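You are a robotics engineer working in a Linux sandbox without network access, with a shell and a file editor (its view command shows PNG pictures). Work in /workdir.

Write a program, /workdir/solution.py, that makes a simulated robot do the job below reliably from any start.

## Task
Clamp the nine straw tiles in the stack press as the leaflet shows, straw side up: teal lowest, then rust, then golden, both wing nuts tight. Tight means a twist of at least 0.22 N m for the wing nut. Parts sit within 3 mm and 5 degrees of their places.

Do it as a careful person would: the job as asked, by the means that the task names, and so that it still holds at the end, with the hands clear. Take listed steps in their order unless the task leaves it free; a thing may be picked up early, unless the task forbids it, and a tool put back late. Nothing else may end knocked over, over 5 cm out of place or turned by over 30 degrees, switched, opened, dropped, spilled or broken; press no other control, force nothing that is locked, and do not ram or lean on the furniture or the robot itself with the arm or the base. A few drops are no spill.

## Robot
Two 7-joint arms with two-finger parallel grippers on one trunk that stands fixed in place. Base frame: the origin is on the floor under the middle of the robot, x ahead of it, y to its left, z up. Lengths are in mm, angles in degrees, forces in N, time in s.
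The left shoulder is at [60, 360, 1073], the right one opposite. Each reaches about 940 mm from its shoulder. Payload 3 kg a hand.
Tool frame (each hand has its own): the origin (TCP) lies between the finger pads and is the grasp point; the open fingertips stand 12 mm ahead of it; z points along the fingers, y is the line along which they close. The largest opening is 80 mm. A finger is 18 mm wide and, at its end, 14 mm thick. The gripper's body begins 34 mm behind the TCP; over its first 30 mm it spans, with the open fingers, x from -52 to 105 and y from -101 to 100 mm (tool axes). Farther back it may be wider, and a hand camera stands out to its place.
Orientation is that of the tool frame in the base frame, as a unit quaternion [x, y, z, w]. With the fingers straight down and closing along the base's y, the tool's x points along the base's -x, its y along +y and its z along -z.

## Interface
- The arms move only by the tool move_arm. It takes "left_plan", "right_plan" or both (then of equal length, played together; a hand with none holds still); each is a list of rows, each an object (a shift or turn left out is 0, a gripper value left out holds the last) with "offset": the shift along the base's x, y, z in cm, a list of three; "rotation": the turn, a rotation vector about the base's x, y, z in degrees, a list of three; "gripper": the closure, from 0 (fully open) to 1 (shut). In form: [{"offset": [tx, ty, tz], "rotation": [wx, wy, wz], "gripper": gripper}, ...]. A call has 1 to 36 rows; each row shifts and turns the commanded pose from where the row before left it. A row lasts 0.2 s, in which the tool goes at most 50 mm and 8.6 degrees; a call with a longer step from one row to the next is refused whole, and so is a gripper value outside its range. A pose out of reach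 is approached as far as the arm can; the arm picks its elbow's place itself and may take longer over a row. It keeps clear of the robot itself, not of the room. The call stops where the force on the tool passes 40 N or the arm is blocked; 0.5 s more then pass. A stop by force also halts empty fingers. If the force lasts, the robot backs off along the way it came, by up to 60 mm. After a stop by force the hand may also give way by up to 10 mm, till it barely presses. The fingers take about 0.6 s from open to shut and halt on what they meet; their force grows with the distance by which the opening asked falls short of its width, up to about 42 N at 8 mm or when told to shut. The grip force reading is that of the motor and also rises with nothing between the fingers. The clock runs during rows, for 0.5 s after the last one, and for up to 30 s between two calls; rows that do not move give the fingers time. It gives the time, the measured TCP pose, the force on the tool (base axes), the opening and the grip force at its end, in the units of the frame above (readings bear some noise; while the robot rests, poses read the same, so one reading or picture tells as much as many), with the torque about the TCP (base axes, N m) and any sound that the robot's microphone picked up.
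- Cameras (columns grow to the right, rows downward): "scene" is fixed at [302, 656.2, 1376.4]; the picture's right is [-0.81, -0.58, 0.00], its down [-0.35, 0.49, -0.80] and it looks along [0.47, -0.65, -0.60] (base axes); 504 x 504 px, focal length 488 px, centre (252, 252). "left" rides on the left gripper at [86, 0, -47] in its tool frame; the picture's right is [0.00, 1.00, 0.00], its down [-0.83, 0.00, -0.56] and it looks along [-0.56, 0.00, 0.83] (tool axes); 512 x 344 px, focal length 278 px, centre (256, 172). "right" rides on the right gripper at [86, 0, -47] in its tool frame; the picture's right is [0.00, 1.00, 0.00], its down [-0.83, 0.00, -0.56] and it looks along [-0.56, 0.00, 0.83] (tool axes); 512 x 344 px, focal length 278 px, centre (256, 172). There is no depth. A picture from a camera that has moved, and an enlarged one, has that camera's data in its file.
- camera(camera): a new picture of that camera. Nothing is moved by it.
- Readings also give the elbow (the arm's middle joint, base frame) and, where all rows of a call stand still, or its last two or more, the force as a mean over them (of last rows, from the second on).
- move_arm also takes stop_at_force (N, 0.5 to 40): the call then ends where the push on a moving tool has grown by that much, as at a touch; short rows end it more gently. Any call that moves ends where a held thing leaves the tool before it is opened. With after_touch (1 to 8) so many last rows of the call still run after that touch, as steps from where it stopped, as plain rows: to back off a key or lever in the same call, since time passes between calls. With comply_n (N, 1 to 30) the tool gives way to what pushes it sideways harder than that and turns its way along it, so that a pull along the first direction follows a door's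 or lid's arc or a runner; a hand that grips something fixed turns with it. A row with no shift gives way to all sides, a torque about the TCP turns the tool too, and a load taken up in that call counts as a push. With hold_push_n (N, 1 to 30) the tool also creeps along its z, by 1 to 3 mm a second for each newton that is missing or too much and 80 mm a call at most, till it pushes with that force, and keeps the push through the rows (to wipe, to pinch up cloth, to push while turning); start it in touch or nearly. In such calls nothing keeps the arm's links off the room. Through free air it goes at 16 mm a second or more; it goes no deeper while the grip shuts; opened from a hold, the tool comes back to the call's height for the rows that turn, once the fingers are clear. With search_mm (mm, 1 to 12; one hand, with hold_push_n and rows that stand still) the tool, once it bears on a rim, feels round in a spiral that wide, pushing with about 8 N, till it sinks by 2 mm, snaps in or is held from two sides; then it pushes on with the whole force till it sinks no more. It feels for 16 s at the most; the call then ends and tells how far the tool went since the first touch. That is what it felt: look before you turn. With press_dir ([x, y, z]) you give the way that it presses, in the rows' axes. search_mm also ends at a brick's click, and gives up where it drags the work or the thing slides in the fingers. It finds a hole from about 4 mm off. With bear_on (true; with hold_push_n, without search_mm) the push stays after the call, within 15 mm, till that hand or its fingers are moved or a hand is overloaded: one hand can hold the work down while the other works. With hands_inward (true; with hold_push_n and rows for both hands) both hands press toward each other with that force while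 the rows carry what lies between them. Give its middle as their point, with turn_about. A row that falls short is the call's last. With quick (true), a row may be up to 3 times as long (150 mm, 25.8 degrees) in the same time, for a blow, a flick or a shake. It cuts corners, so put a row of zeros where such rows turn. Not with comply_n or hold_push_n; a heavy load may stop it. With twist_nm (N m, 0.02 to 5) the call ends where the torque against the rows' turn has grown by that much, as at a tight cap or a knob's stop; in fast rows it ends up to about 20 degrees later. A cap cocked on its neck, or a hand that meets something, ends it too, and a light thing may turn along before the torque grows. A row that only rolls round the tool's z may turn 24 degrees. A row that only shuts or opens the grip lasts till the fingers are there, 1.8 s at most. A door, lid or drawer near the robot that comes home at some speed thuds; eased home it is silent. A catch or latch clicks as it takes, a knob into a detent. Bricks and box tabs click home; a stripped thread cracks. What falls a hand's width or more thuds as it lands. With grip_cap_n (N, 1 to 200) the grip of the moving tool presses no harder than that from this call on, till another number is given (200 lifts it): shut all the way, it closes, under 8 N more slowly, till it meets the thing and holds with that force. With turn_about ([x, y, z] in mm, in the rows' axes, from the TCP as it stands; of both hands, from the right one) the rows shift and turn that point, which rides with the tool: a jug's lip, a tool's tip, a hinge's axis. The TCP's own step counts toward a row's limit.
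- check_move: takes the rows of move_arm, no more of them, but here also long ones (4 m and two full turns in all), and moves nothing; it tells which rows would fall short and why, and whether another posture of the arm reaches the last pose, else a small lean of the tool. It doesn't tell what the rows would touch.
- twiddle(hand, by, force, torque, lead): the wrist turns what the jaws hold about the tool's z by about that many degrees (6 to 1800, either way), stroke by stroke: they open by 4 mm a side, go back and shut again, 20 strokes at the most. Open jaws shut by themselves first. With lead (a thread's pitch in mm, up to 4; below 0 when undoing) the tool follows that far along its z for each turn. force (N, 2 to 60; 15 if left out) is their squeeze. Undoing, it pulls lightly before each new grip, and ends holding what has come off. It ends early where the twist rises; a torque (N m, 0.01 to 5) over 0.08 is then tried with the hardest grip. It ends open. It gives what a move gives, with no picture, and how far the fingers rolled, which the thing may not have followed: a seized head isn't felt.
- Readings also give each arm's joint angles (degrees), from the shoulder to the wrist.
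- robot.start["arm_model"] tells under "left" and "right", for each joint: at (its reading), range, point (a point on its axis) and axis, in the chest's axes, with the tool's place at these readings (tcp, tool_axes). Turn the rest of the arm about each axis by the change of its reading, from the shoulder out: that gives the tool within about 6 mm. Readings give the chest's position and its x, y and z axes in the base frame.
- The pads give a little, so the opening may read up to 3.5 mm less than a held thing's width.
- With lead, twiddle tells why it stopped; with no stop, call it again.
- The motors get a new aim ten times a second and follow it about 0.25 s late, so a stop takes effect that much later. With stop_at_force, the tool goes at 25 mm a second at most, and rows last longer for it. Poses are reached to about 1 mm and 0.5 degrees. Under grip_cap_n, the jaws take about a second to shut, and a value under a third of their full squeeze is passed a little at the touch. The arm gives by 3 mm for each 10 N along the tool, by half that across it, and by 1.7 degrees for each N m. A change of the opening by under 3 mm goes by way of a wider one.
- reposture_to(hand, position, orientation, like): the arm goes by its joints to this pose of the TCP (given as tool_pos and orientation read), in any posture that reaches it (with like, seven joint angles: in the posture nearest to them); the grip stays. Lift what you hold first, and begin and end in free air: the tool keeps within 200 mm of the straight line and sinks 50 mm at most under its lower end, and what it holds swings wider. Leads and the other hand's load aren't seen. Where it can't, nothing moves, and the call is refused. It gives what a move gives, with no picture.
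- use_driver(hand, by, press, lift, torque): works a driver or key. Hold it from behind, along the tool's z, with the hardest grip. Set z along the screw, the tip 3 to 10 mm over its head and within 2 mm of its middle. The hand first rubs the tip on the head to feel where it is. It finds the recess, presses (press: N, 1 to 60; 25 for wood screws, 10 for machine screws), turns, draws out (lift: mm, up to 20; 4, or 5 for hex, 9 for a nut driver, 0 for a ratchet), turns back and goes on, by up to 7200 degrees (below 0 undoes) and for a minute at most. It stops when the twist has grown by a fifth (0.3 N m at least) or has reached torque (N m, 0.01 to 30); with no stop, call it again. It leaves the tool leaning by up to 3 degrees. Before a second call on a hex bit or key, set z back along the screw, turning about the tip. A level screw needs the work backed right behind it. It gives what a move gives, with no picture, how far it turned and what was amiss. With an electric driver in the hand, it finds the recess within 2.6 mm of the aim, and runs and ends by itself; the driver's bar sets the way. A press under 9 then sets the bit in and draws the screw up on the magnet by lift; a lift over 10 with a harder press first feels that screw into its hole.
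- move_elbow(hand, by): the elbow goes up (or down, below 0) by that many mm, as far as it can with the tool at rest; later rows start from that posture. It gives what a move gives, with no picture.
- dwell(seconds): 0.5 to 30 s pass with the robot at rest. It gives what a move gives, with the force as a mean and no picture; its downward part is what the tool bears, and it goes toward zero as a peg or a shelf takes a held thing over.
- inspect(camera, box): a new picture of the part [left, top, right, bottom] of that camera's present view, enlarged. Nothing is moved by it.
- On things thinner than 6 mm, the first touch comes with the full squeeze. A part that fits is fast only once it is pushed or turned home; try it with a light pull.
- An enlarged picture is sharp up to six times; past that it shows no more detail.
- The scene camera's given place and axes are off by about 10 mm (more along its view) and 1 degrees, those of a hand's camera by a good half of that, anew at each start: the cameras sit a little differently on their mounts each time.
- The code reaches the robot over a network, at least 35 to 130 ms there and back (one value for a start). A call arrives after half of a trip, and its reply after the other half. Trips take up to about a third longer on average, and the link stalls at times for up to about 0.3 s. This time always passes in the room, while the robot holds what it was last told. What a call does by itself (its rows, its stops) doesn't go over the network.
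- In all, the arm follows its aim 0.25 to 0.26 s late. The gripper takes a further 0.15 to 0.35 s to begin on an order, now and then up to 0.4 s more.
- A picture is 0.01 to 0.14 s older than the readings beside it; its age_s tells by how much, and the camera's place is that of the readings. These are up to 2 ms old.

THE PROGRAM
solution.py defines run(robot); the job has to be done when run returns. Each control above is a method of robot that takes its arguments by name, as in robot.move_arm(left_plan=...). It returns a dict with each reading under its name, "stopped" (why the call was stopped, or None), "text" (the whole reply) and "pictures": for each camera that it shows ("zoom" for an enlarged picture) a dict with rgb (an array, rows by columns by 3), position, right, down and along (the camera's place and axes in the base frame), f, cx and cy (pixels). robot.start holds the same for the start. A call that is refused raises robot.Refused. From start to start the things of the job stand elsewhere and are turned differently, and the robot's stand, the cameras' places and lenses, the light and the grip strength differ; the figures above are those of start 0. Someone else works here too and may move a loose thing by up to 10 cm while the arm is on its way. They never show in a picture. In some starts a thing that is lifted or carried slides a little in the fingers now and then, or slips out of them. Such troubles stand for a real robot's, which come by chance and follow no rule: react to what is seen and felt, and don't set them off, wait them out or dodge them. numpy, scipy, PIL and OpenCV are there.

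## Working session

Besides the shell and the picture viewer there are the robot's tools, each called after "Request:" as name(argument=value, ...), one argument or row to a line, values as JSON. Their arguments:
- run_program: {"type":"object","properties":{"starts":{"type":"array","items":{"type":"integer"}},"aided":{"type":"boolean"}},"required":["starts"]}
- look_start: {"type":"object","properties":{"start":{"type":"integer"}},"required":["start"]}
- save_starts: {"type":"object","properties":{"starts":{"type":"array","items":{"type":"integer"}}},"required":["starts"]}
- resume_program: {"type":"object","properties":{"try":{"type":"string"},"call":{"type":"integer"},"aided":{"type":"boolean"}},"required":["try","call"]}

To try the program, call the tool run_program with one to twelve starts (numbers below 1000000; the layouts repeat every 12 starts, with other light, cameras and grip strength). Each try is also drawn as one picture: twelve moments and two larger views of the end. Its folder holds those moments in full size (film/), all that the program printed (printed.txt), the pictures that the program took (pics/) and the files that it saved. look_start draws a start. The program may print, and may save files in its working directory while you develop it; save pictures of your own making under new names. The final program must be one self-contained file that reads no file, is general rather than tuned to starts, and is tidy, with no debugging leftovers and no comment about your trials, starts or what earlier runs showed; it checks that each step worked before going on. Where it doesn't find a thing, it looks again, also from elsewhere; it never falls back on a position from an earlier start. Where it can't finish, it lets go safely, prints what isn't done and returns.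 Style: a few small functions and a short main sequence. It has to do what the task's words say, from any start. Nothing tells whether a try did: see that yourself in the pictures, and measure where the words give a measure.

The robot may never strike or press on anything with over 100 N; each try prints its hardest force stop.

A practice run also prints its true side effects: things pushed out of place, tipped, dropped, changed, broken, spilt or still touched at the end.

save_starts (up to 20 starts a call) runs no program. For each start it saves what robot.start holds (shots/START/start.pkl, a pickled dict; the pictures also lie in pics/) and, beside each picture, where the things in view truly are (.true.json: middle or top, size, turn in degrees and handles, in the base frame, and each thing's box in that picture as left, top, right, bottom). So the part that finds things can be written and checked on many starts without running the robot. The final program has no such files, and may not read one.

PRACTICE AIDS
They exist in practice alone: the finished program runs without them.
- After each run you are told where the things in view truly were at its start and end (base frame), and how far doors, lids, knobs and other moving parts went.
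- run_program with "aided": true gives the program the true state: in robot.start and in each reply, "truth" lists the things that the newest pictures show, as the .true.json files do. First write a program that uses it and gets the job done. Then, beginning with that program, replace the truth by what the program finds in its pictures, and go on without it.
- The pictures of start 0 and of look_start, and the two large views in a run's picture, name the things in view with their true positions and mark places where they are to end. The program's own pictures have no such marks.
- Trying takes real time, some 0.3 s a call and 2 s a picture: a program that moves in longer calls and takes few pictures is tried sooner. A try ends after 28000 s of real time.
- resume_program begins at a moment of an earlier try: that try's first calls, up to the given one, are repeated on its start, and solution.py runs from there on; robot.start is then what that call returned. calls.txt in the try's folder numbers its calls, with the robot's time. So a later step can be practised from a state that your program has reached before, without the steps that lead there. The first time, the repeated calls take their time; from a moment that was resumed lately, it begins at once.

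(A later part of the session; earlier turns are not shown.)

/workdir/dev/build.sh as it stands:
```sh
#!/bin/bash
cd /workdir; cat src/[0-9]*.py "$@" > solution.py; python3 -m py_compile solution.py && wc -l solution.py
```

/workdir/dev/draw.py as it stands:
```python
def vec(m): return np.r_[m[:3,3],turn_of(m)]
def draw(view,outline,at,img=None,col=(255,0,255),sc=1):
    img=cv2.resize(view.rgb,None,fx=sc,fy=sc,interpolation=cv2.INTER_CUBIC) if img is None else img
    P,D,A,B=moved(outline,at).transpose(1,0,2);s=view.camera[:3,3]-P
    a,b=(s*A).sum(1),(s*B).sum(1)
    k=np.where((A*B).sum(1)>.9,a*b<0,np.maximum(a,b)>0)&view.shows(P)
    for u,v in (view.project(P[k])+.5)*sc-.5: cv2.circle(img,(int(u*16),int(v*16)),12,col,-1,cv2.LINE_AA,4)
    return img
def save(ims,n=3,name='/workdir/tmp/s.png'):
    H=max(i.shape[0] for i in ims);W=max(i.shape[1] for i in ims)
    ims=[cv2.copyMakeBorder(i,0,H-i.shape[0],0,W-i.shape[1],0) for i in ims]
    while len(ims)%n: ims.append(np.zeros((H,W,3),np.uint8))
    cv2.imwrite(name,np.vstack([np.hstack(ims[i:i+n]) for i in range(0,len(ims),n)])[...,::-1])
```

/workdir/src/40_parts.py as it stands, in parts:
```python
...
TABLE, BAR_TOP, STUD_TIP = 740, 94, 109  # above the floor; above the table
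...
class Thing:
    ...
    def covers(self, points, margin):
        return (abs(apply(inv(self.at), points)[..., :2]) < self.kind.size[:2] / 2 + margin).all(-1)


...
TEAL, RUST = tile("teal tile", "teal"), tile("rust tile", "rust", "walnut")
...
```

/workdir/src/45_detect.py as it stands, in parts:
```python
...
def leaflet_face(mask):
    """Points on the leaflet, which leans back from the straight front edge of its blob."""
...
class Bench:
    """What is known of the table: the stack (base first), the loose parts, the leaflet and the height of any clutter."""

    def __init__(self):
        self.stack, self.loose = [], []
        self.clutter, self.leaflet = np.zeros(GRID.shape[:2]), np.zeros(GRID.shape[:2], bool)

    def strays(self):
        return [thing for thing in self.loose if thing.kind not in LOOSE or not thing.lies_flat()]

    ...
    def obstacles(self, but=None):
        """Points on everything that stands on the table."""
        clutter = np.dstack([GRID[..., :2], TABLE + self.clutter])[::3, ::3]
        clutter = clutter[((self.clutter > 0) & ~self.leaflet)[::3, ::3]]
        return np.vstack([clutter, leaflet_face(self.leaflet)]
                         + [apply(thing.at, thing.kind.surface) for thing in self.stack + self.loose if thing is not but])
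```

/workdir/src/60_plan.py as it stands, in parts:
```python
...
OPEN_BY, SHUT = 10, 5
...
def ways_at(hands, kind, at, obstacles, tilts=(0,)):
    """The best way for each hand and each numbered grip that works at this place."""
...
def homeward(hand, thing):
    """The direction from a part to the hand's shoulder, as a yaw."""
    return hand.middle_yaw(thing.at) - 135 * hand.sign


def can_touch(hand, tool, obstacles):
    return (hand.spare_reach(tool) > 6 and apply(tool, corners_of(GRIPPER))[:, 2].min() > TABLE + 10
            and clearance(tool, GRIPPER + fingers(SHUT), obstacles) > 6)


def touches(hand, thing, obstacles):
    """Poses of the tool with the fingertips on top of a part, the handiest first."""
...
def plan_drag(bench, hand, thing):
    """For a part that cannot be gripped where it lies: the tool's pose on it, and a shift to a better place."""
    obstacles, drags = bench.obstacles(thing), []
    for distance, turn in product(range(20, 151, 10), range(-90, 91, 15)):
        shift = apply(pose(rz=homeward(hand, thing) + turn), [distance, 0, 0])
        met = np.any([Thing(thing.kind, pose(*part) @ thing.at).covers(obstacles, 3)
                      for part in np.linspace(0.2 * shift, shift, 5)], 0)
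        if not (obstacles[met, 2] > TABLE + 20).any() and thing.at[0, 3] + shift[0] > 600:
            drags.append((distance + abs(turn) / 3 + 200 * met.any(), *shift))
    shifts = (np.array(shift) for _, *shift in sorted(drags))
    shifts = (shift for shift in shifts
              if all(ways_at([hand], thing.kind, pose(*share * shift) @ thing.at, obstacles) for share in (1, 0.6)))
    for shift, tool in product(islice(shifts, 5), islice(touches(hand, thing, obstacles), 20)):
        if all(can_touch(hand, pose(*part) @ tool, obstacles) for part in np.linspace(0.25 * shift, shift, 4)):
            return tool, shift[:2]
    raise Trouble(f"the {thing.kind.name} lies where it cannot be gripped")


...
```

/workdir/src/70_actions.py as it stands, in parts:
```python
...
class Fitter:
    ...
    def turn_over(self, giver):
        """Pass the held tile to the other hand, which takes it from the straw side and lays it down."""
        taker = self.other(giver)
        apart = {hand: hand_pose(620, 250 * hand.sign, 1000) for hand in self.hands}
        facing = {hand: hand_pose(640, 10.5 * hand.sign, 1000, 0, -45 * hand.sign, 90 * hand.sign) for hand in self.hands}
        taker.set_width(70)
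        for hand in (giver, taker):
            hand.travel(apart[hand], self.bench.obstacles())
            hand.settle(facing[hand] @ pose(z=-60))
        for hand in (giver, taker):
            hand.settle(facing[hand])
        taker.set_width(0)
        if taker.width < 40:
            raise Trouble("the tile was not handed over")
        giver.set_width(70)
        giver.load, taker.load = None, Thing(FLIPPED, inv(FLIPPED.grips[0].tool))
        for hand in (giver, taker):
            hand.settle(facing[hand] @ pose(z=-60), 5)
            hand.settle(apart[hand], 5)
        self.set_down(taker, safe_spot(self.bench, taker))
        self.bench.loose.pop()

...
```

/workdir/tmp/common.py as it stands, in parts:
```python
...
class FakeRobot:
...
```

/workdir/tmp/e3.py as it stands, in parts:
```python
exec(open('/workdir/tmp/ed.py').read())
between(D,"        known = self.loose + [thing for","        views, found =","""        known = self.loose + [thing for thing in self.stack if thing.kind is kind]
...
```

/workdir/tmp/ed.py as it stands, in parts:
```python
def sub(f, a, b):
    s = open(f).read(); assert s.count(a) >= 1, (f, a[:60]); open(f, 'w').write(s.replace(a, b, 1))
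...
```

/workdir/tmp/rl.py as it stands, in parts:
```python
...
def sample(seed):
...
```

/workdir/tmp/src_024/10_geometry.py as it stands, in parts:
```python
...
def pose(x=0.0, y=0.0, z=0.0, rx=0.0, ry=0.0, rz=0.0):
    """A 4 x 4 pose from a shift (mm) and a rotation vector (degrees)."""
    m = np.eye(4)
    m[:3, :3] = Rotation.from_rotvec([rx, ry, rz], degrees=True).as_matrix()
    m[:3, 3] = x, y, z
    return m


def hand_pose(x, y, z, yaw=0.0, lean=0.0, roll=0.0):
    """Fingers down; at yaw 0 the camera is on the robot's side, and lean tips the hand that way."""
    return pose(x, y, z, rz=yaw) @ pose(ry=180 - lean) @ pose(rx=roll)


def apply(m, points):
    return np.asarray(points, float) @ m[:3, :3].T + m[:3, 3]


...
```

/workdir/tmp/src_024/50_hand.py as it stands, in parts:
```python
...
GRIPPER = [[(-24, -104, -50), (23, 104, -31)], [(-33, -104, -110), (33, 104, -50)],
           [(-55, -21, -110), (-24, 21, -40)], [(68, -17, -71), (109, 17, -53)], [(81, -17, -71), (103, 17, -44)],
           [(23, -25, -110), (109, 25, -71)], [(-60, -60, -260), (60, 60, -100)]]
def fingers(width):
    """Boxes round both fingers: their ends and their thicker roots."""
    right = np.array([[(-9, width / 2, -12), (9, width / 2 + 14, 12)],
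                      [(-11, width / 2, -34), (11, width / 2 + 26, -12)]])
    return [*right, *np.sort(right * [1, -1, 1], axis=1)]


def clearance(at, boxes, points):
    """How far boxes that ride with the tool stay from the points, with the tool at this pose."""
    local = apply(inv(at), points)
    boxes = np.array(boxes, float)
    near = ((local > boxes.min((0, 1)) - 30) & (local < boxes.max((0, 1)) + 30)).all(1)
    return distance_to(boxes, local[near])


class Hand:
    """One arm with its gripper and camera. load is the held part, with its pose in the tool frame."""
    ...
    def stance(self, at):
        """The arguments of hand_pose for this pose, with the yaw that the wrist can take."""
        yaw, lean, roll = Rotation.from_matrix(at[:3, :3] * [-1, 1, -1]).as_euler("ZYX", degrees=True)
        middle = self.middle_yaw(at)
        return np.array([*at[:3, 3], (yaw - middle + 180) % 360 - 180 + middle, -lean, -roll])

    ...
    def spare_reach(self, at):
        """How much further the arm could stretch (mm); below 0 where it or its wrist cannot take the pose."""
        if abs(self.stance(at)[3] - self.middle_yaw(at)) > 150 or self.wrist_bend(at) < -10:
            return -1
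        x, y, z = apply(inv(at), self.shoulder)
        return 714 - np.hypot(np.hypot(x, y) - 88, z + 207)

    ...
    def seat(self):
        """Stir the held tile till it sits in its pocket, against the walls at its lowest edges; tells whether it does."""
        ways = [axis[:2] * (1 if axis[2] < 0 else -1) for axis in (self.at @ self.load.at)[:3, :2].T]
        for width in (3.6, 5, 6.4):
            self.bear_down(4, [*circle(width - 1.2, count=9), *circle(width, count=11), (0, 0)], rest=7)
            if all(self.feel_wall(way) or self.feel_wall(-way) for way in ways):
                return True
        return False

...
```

```bash
cd /workdir; cat tmp/o0.txt tmp/o1.txt | cut -c1-110 | sort -n | tail -22; cat tmp/rl.py; cat tmp/rl2.py; cat dev/hooks.py
```

```text
24 [772.  -6.] 90 drag pres, relay wing 157
25 [754. -29.] 86 drag pres, relay wing, relay wing 199
26 [764. -38.] 97 relay wing 117
27 [768. -34.] 84  66
28 [793.   5.] 74 relay teal, STUD -2, relay wing 115
29 [776. -10.] 82 drag rust, relay rust 68
30 [773. -36.] 93 drag teal, drag pres, relay wing 146
31 [757.  -0.] 89 relay teal, drag pres, relay wing, relay wing 146
32 [779. -19.] 84 drag pres, relay wing 85
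33 [779.  14.] 82  55
34 [765. -31.] 102 drag pres, relay wing 81
35 [758. -42.] 88 drag pres, relay wing 120
36 [772.  13.] 87  48
37 [783. -38.] 97 drag teal, relay wing 95
38 [765.   3.] 95 drag pres, relay wing 111
39 [778. -34.] 83 relay rust, drag pres 53
40 [785.  16.] 75 drag pres, relay wing 82
41 [788. -34.] 101 FAIL teal tile x-60 z22: the teal tile lies where it cannot be gripped 50
42 [773.  11.] 97 relay teal, drag gold, relay wing 165
43 [756. -41.] 102 drag pres, relay wing 99
45 [777.   5.] 101 drag rust, relay rust, drag pres 57
47 [797. -22.] 80 STUD -3, relay wing 111
exec(open('/workdir/tmp/common.py').read())
src={0:'024_start24',1:'024_start37',2:'023_start26',3:'023_start27',4:'024_start28',5:'024_start41',6:'024_start30',7:'023_start31',8:'024_start32',9:'024_start33',10:'024_start34',11:'024_start35'}
B=[load_bench(f'/workdir/runs/{d}/state_22_0.pkl') for d in src.values()]
def sample(seed):
    rng=np.random.default_rng(seed)
    while True:
        b=Bench(); b.leaflet=B[rng.integers(12)].leaflet; b.start_stack(pose(rng.uniform(754,798),rng.uniform(-42,20),TABLE,rz=rng.uniform(-107,-73)))
        lf=leaflet_face(b.leaflet)
        if b.stack[0].covers(lf,25).any(): continue
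        ok=True
        for kind,n in LOOSE.items():
            pool=[t for x in B for t in x.loose if t.kind is kind]
            for _ in range(n):
                for k in range(200):
                    t=pool[rng.integers(len(pool))]; t=Thing(kind,pose(*(t.at[:2,3]+rng.uniform(-15,15,2)),TABLE,rz=yaw_of(t.at)+rng.uniform(-8,8)))
                    if t.corners()[:,0].min()>552 and not t.covers(b.obstacles(),18).any(): b.loose.append(t); break
                else: ok=False
        if ok: return b
def job(b,hands):
    notes=[]; base=b.stack[0].at
    def fetch(kind,ends):
        if not ends: raise Trouble('no ends')
        for _ in range(6):
            things=[t for t in b.loose if t.kind is kind]
            carry=min(filter(None,(plan_carry(b,hands,t,ends) for t in things)),key=lambda c:c.cost,default=None)
            if carry is None:
                t=things[0]; hand=min(hands,key=lambda h:norm(t.at[:3,3]-h.shoulder)); tool,shift=plan_drag(b,hand,t); notes.append('drag '+kind.name[:4]); t.at=pose(*shift)@t.at
            elif carry.final:
                if carry.cost>55: notes.append('%s cost %d'%(kind.name[:4],carry.cost))
                b.loose.remove(carry.thing); return
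            else: notes.append('relay '+kind.name[:4]); carry.thing.at=carry.end
        raise Trouble('loop')
    try:
        for kind,x,z in layers():
            fetch(kind,ways_at(hands,kind,base@pose(x,0,z),b.obstacles(),TILTS[kind])); b.stack.append(Thing(kind,base@pose(x,0,z)))
        for x in STUDS:
            kind,z=NUT,0; tip=pose(*apply(base,[x,0,STUD_TIP])); hand=min(hands,key=lambda h:norm(tip[:3,3]-h.shoulder)); tip=tip@pose(rz=hand.middle_yaw(tip)+110)
            sp=hand.spare_reach(hand_pose(*tip[:2,3],910,hand.middle_yaw(tip)))
            if sp<0: notes.append('STUD %d'%sp)
            room=min(clearance(hand_pose(*tip[:2,3],857,hand.middle_yaw(tip)+d),GRIPPER+fingers(56),leaflet_face(b.leaflet)) for d in range(-125,135,10))
            if room<12: notes.append('LEAFLET %d'%room)
            fetch(NUT,{(hand,n):Way(0,tip) for n in range(2)})
    except Trouble as e: notes.append(f'FAIL {kind.name} x{x} z{z}: {e}')
    return notes
if __name__=='__main__':
    hands=[Hand(FakeRobot(0),s) for s in('left','right')]
    for seed in eval(sys.argv[1]):
        b=sample(seed); t=time.time(); print(seed,b.stack[0].at[:2,3].round(),round(yaw_of(b.stack[0].at)),', '.join(job(b,hands)),round(time.time()-t),flush=True)
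__name__='x'; exec(open('/workdir/tmp/rl.py').read())
def plot(b):
    im=np.full((500,1000,3),255,np.uint8); P=lambda p:(int(500-p[1]),int(1040-p[0]))
    col={TEAL:(160,140,0),RUST:(0,60,200),GOLDEN:(0,200,220)}
    for p in leaflet_face(b.leaflet)[::5]: cv2.circle(im,P(p),1,(180,180,180))
    for t in b.stack[:1]+b.loose: cv2.fillConvexPoly(im,np.array([P(c) for c in t.corners()]),col.get(t.kind,(90,90,90)))
    return im
if len(sys.argv)>1:
  ims=[]
  for s in eval(sys.argv[1]):
    b=sample(s); ims.append(plot(b)); print(s,[(t.at[:2,3].round().tolist(),round(yaw_of(t.at))) for t in b.loose if t.kind is TEAL])
  cv2.imwrite('/workdir/tmp/s.jpg',cv2.resize(np.hstack(ims),None,fx=.7,fy=.7))


# ---- dev hooks
import pickle, time, sys, os
exec(open('/workdir/dev/draw.py').read())
np.set_printoptions(precision=1, suppress=True, linewidth=200)
DEV = dict(n=0, clock=0.0, log=open('dev.txt', 'w', buffering=1))
def log(*a, echo=False):
    print('%6.1f' % DEV['clock'], *a, file=DEV['log'])
    if echo: print('%6.1f' % DEV['clock'], *a)
def caller(skip=('play', 'move', 'settle', 'travel', 'go', 'rise', 'roll', 'bear_down', '_play', '_fit', 'refit', 'wrapped', 'set_width', '<listcomp>', '<genexpr>', '<dictcomp>')):
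    f = sys._getframe(2); last = ''
    while f.f_code.co_name in skip: last = f.f_code.co_name; f = f.f_back
    return f.f_code.co_name + '.' + last
_note0, _play0, _fit0 = Hand.note, Hand.play, fit
def _note(self, reply):
    DEV['clock'] = reply.get('clock', DEV['clock']); self.reply = reply
    t = reply.get('text', '').lower()
    for w in ('crack', 'thud', 'click', 'sound', 'heard'):
        if w in t and DEV['clock'] > 0: log('SOUND', t[max(0, t.index(w) - 40):t.index(w) + 60].replace('\n', ' ')); break
    return _note0(self, reply)
def _play(self, rows, **o):
    t0 = time.time()
    stop = _play0(self, rows, **o)
    if time.time() - t0 > 15: log('SLOW', round(time.time() - t0), caller())
    log(self.side[0], caller(), len(rows), o or '', self.stance(self.at), 'w', self.width, 'F', self.force, 'M', self.moment.round(2).tolist(), 'q', np.int32(self.reply[self.side+'_joint angles']), 'el', np.int32(self.reply[self.side+'_elbow']), (stop or '')[:150])
    if self.side == 'right': DEV['elbow'] = min(DEV.get('elbow', 0), self.reply['right_elbow'][1])
    return stop
def _fit(outline, guess, views, spread, reach, *a, **k):
    at, share = _fit0(outline, guess, views, spread, reach, *a, **k)
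    who = caller()
    if not who.startswith(('detect', 'fit_fallen', 'match_nut')):
        DEV['n'] += 1
        log('  fit', DEV['n'], who, 'change', vec(inv(guess) @ at).round(2).tolist(), 'share %.2f' % share, 'at', vec(at))
        cv2.imwrite('fit%03d.jpg' % DEV['n'], draw(views[0], outline, at, sc=2)[..., ::-1], [1, 85])
        pickle.dump((outline, guess, [(v.rgb, v.f, v.centre, v.camera, v.blockers) for v in views], spread, reach, at, share, who), open('fit%03d.pkl' % DEV['n'], 'wb'))
    return at, share
Hand.note, Hand.play, fit = _note, _play, _fit
def _trouble(self, *a):
    Exception.__init__(self, *a); DEV['troubles'] = DEV.get('troubles', 0) + 1; log('TROUBLE', str(a[0])[:150], echo=DEV['troubles'] < 7)
Trouble.__init__ = _trouble
def wrap(cls, name, before=None, after=None):
    f = getattr(cls, name)
    def wrapped(self, *a, **k):
        if before: before(self, *a)
        r = f(self, *a, **k)
        if after: after(self, r, *a)
        return r
    setattr(cls, name, wrapped)
wrap(Fitter, 'drag', lambda F, t: log('drag', t.kind.name, t.at[:2, 3]))
wrap(Fitter, 'take', lambda F, c: log('carry' if c.final else 'relay', c.thing.kind.name, c.hand.side, round(c.cost), c.hand.stance(c.start @ c.grip.tool), c.hand.stance(c.end @ c.grip.tool) if c.end is not None else ''))
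wrap(Fitter, 'lower', None, lambda F, r, h, tool: log('short', h.load.kind.name, round((h.at @ h.load.at - tool @ h.load.at)[2, 3], 1), r))
def _step(F, k, x, z):
    save_state(F, 'state_%d_%d.pkl' % (z, x)); log('STEP', z, x)
wrap(Fitter, 'add', _step)
def save_state(F, name='state.pkl'):
    b = F.bench; T = lambda ts: [(t.kind.name, t.at) for t in ts]
    pickle.dump((T(b.stack), T(b.loose), b.clutter, b.leaflet, [(h.mount_error, T([h.load] if h.load else []), h.height_error) for h in F.hands]), open(name, 'wb'))
def load_state(F, name):
    K = {k.name: k for k in (BASE, FLIPPED, TOPPLED, *LOOSE)}; T = lambda ts: [Thing(K[n], a) for n, a in ts]; b = F.bench
    s, l, b.clutter, b.leaflet, hs = pickle.load(open(name, 'rb')); b.stack, b.loose = T(s), T(l)
    for h, (e, ld, he) in zip(F.hands, hs): h.mount_error = e; h.load = (T(ld) or [None])[0]; h.height_error = he
wrap(Hand, 'feel_wall', None, lambda h, r, way: log('WALL', r))
wrap(Hand, 'twist', None, lambda h, r: log('TWIST', h.side, '%.2f' % r))
def truth_of(F, h, name, place):
    T = h.robot.camera(camera=h.side).get('truth', [])
    T = [t for t in T if name in t['name']]
    if not T: return None
    t = min(T, key=lambda t: norm(np.array(t['centre']) - place)); return np.array(t['centre']) - place, t['yaw'], t['tilt']
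_match0 = match_nut
def match_nut(view, guess):
    r = _match0(view, guess); DEV['n'] += 1; log('  match', DEV['n'], r[0].name, vec(r[1]), '%.2f' % r[2])
    pickle.dump((None, guess, [(v.rgb, v.f, v.centre, v.camera, v.blockers) for v in [view]], 0, 0, r[1], r[2], 'match'), open('fit%03d.pkl' % DEV['n'], 'wb'))
    return r
wrap(Fitter, 'turn_over', lambda F, h: log('turn over'))
wrap(Fitter, 'stand_up', lambda F, h: log('stand up'))
wrap(Fitter, 'put_right', lambda F, t: log('put right', t.kind.name, vec(t.at)))
wrap(Screwing, 'leave', lambda S: log('NUT', S.hand.side, 'yaw %.0f' % (S.hand.stance(S.hand.at)[3] - S.hand.middle_yaw(S.hand.at)), 'level %.1f' % (S.tool[2, 3] - 755), 'w', S.hand.width))
def _fallen(b, views, kind):
    DEV['n'] += 1; log('FALLEN?', kind.name, DEV['n']); T = lambda ts: [(t.kind.name, t.at) for t in ts]
    pickle.dump((kind.name, [(v.rgb, v.f, v.centre, v.camera, v.blockers) for v in views], T(b.stack), T(b.loose), b.clutter, b.leaflet), open('fallen%03d.pkl' % DEV['n'], 'wb'))
wrap(Bench, 'find_fallen', _fallen)
class Overtime(Exception): pass
_note1 = Hand.note
def _note2(self, reply):
    if reply.get('clock', 0) > DEV.get('limit', 2700): raise Overtime
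    return _note1(self, reply)
Hand.note = _note2
_run = run
def run(robot):
    try: DEV.get('main', _run)(robot)
    except Overtime: print('OVERTIME')
```

```bash
cd /workdir; pkill -f tmp/rl.py; python3 tmp/rl2.py "[41]"; cat tmp/rl3.py
```

```text
41 [([655.0, -154.0], -9), ([939.0, -336.0], 69), ([732.0, -304.0], 10)]
__name__='x'; exec(open('/workdir/tmp/rl.py').read())
hand=Hand(FakeRobot(0),'right')
for s in (11,12):
    b=sample(s); t=max((t for t in b.loose if t.kind is TEAL),key=lambda t:t.at[0,3]); b.loose=[x for x in b.loose if x.kind is not TEAL or x is t]; ob=b.obstacles(t); ob=ob[norm(ob[:,:2]-t.at[:2,3],axis=1)<300]
    R=[]
    for x,y,turn,lean,spin in product((0,-.38,.38),(0,-.38,.38),range(-60,61,15),range(15,61,5),range(-180,180,15)):
        tool=hand_pose(0,0,0,homeward(hand,t)+turn,-lean)@pose(rz=spin); tips=apply(tool,corners_of(fingers(SHUT))); c=tips[tips[:,2]<tips[:,2].min()+.1].mean(0)
        p=apply(t.at,[x,y,1]*t.kind.size)
        if norm(p-hand.shoulder)>norm(t.at[:3,3]-hand.shoulder)+2: continue
        tool=pose(*p-c)@tool
        sp=hand.spare_reach(tool); tb=apply(tool,corners_of(GRIPPER))[:,2].min()-TABLE
        if sp>=0 and tb>2:
            cl=clearance(tool,GRIPPER+fingers(SHUT),ob)
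            if cl>0: R.append((round(min(sp+3,tb-2,cl),1),x,y,turn,lean,spin,round(sp),round(tb),round(cl)))
    print(len(R)); [print(*r) for r in sorted(R)[::-1][:8]]
```

View /workdir/tmp/s.jpg

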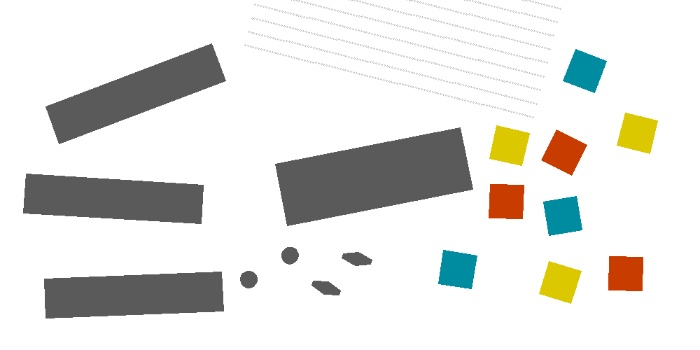

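```bash
cd /workdir; cat > tmp/rl4.py <<'E'
__name__='x'; exec(open('/workdir/tmp/rl.py').read())
hand=Hand(FakeRobot(0),'right')
b=sample(41); t=max((t for t in b.loose if t.kind is TEAL),key=lambda t:t.at[0,3]); b.loose=[x for x in b.loose if x.kind is not TEAL or x is t]
ob=b.obstacles(t); thing=t; obstacles=ob
T=list(islice(touches(hand,t,ob),20)); print('touches',len(T)); 
for k in T[:20]: print(hand.stance(k).round(), round(hand.spare_reach(k)), round(clearance(k,GRIPPER+fingers(SHUT),ob),1))
drags=[]
for distance, turn in product(range(20, 151, 10), range(-90, 91, 15)):
    shift = apply(pose(rz=homeward(hand, thing) + turn), [distance, 0, 0])
    met = np.any([Thing(thing.kind, pose(*part) @ thing.at).covers(obstacles, 3) for part in np.linspace(0.2 * shift, shift, 5)], 0)
    if not (obstacles[met, 2] > TABLE + 20).any() and thing.at[0, 3] + shift[0] > 600:
        drags.append((distance + abs(turn) / 3 + 200 * met.any(), *shift))
n=0
for c,*s in sorted(drags):
    s=np.array(s); w=[len(ways_at([hand], thing.kind, pose(*share * s) @ thing.at, obstacles)) for share in (1,.6)]
    if w[0]: print(round(c),s.round(),w); n+=1
    if n>12: break
E
time python3 tmp/rl4.py
```

```text
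touches 5
[ 918. -318.  768.  191.  -43.   15.] 21 9.4
[ 927. -338.  768.  191.  -43.   15.] 13 9.8
[ 915. -331.  767.  193.  -34.   10.] 15 8.1
[ 913. -332.  768.  192.  -38.   12.] 21 14.0
[ 912. -333.  768.  191.  -43.   15.] 26 13.3
60 [-60.  -2.   0.] [3, 0]
65 [-58.  14.   0.] [4, 0]
65 [-58. -17.   0.] [1, 0]
70 [-70.  -2.   0.] [13, 0]
75 [-67. -20.   0.] [7, 0]
85 [-14. -58.   0.] [20, 0]
95 [-16. -68.   0.] [23, 0]
100 [  2. -70.   0.] [5, 0]
105 [-19. -78.   0.] [25, 0]
110 [  2. -80.   0.] [5, 0]
115 [-21. -88.   0.] [25, 0]
120 [  2. -90.   0.] [4, 0]
125 [-23. -97.   0.] [28, 20]
real	0m46.875s
user	0m46.618s
sys	0m0.153s
```

```bash
cd /workdir; cat tmp/ed.py; cat > tmp/e1.py <<'E'
exec(open('/workdir/tmp/ed.py').read())
sub(L,'''    shifts = (np.array(shift) for _, *shift in sorted(drags))
    shifts = (shift for shift in shifts
              if all(ways_at([hand], thing.kind, pose(*share * shift) @ thing.at, obstacles) for share in (1, 0.6)))
    for shift, tool in product(islice(shifts, 5), islice(touches(hand, thing, obstacles), 20)):
        if all(can_touch(hand, pose(*part) @ tool, obstacles) for part in np.linspace(0.25 * shift, shift, 4)):
            return tool, shift[:2]
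''','''    tools = list(islice(touches(hand, thing, obstacles), 20))
    for shares in ((1, 0.6), (1,)):  # best is a shift that also serves if the part falls short
        shifts = (shift for shift in np.reshape(sorted(drags), (-1, 4))[:, 1:]
                  if all(ways_at([hand], thing.kind, pose(*s * shift) @ thing.at, obstacles) for s in shares))
        for shift, tool in product(islice(shifts, 5), tools):
            if all(can_touch(hand, pose(*part) @ tool, obstacles) for part in np.linspace(0.25 * shift, shift, 4)):
                return tool, shift[:2]
''')
E
grep -n "^L\b\|L *=" tmp/ed.py; python3 tmp/e1.py; time python3 tmp/rl.py "[41]"; awk 'length>120{print FILENAME": "FNR": "length}' src/*.py
```

```text
def sub(f, a, b):
    s = open(f).read(); assert s.count(a) >= 1, (f, a[:60]); open(f, 'w').write(s.replace(a, b, 1))
def between(f, a, z, b):
    s = open(f).read(); i = s.index(a); j = s.index(z, i) if z else len(s); open(f, 'w').write(s[:i] + b + s[j:])
G,V,E,P,D,H,L,A,N,M=['/workdir/src/'+n+'.py' for n in '10_geometry 20_view 30_edges 40_parts 45_detect 50_hand 60_plan 70_actions 80_nuts 90_main'.split()]
K='/workdir/dev/hooks.py'
41 [788. -34.] 101 drag teal, relay teal, drag gold, drag pres, relay wing 187
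src/45_detect.py: 160: 121
src/45_detect.py: 228: 122
src/50_hand.py: 129: 122
src/70_actions.py: 191: 122
real	3m9.811s
user	3m9.313s
sys	0m0.272s
```

```bash
cd /workdir; cat > tmp/e1.py <<'E'
exec(open('/workdir/tmp/ed.py').read())
sub(D,'''"""What is known of the table: the stack (base first), the loose parts, the leaflet and the height of any clutter."""''','''"""What is known of the table: the stack (base first), the loose parts, the leaflet and any other clutter."""''')
sub(D,'''        return np.vstack([clutter, leaflet_face(self.leaflet)]
                         + [apply(thing.at, thing.kind.surface) for thing in self.stack + self.loose if thing is not but])''','''        parts = [apply(thing.at, thing.kind.surface) for thing in self.stack + self.loose if thing is not but]
        return np.vstack([clutter, leaflet_face(self.leaflet), *parts])''')
sub(H,'''"""Stir the held tile till it sits in its pocket, against the walls at its lowest edges; tells whether it does."""''','''"""Stir the held tile into its pocket; tells whether its lowest edges then meet the pocket's walls."""''')
sub(A,'''        facing = {hand: hand_pose(640, 10.5 * hand.sign, 1000, 0, -45 * hand.sign, 90 * hand.sign) for hand in self.hands}''','''        facing = {hand: hand_pose(640, 10.5 * hand.sign, 1000, 0, -45 * hand.sign, 90 * hand.sign)
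                  for hand in self.hands}''')
E
python3 tmp/e1.py; awk 'length>120{print FILENAME": "FNR": "length}' src/*.py; for r in 021 022 023 024; do grep -H TROUBLE runs/${r}_start*/dev.txt 2>/dev/null | sed 's/.*TROUBLE//' ; done | cut -c1-60 | sort | uniq -c | sort -rn | head -30
```

```text
     49  the wing nut is not where it was
     10  the wing nut lies where it cannot be gripped
      9  there is no room for the upturned tile
      9  the teal tile lies where it cannot be gripped
      9  the right hand did not get where it should (stopped in row 
      8  there is no room for the wing nut
      8  the fingers met something
      6  the teal tile does not go down
      4  the teal tile has slipped
      3  the teal tile is not where it was
      3  the left hand did not get where it should (stopped in row 4
      2  the wing nut has slipped out
      2  the wing nut has slipped
      2  the pressure bar does not lie right
      2  the left hand was stopped (stopped in row 2 (left hand): th
      2  the left hand did not get where it should (stopped in row 8
      2  the left hand did not get where it should (stopped in row 7
      2  the left hand did not get where it should (stopped in row 1
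      2  the caul is not where it was
      2  the caul has slipped out
      2  the caul does not go down
      1  the washer has slipped out
      1  the washer does not go down
      1  the teal tile has slipped out
      1  the rust tile was missed
      1  the left hand did not get where it should (stopped in row 3
      1  the left hand did not get where it should (None)
      1  the golden tile has slipped
```

```bash
cd /workdir; dev/build.sh dev/hooks.py; rm -rf tmp/src_026; cp -r src tmp/src_026
```

```text
1478 solution.py
```

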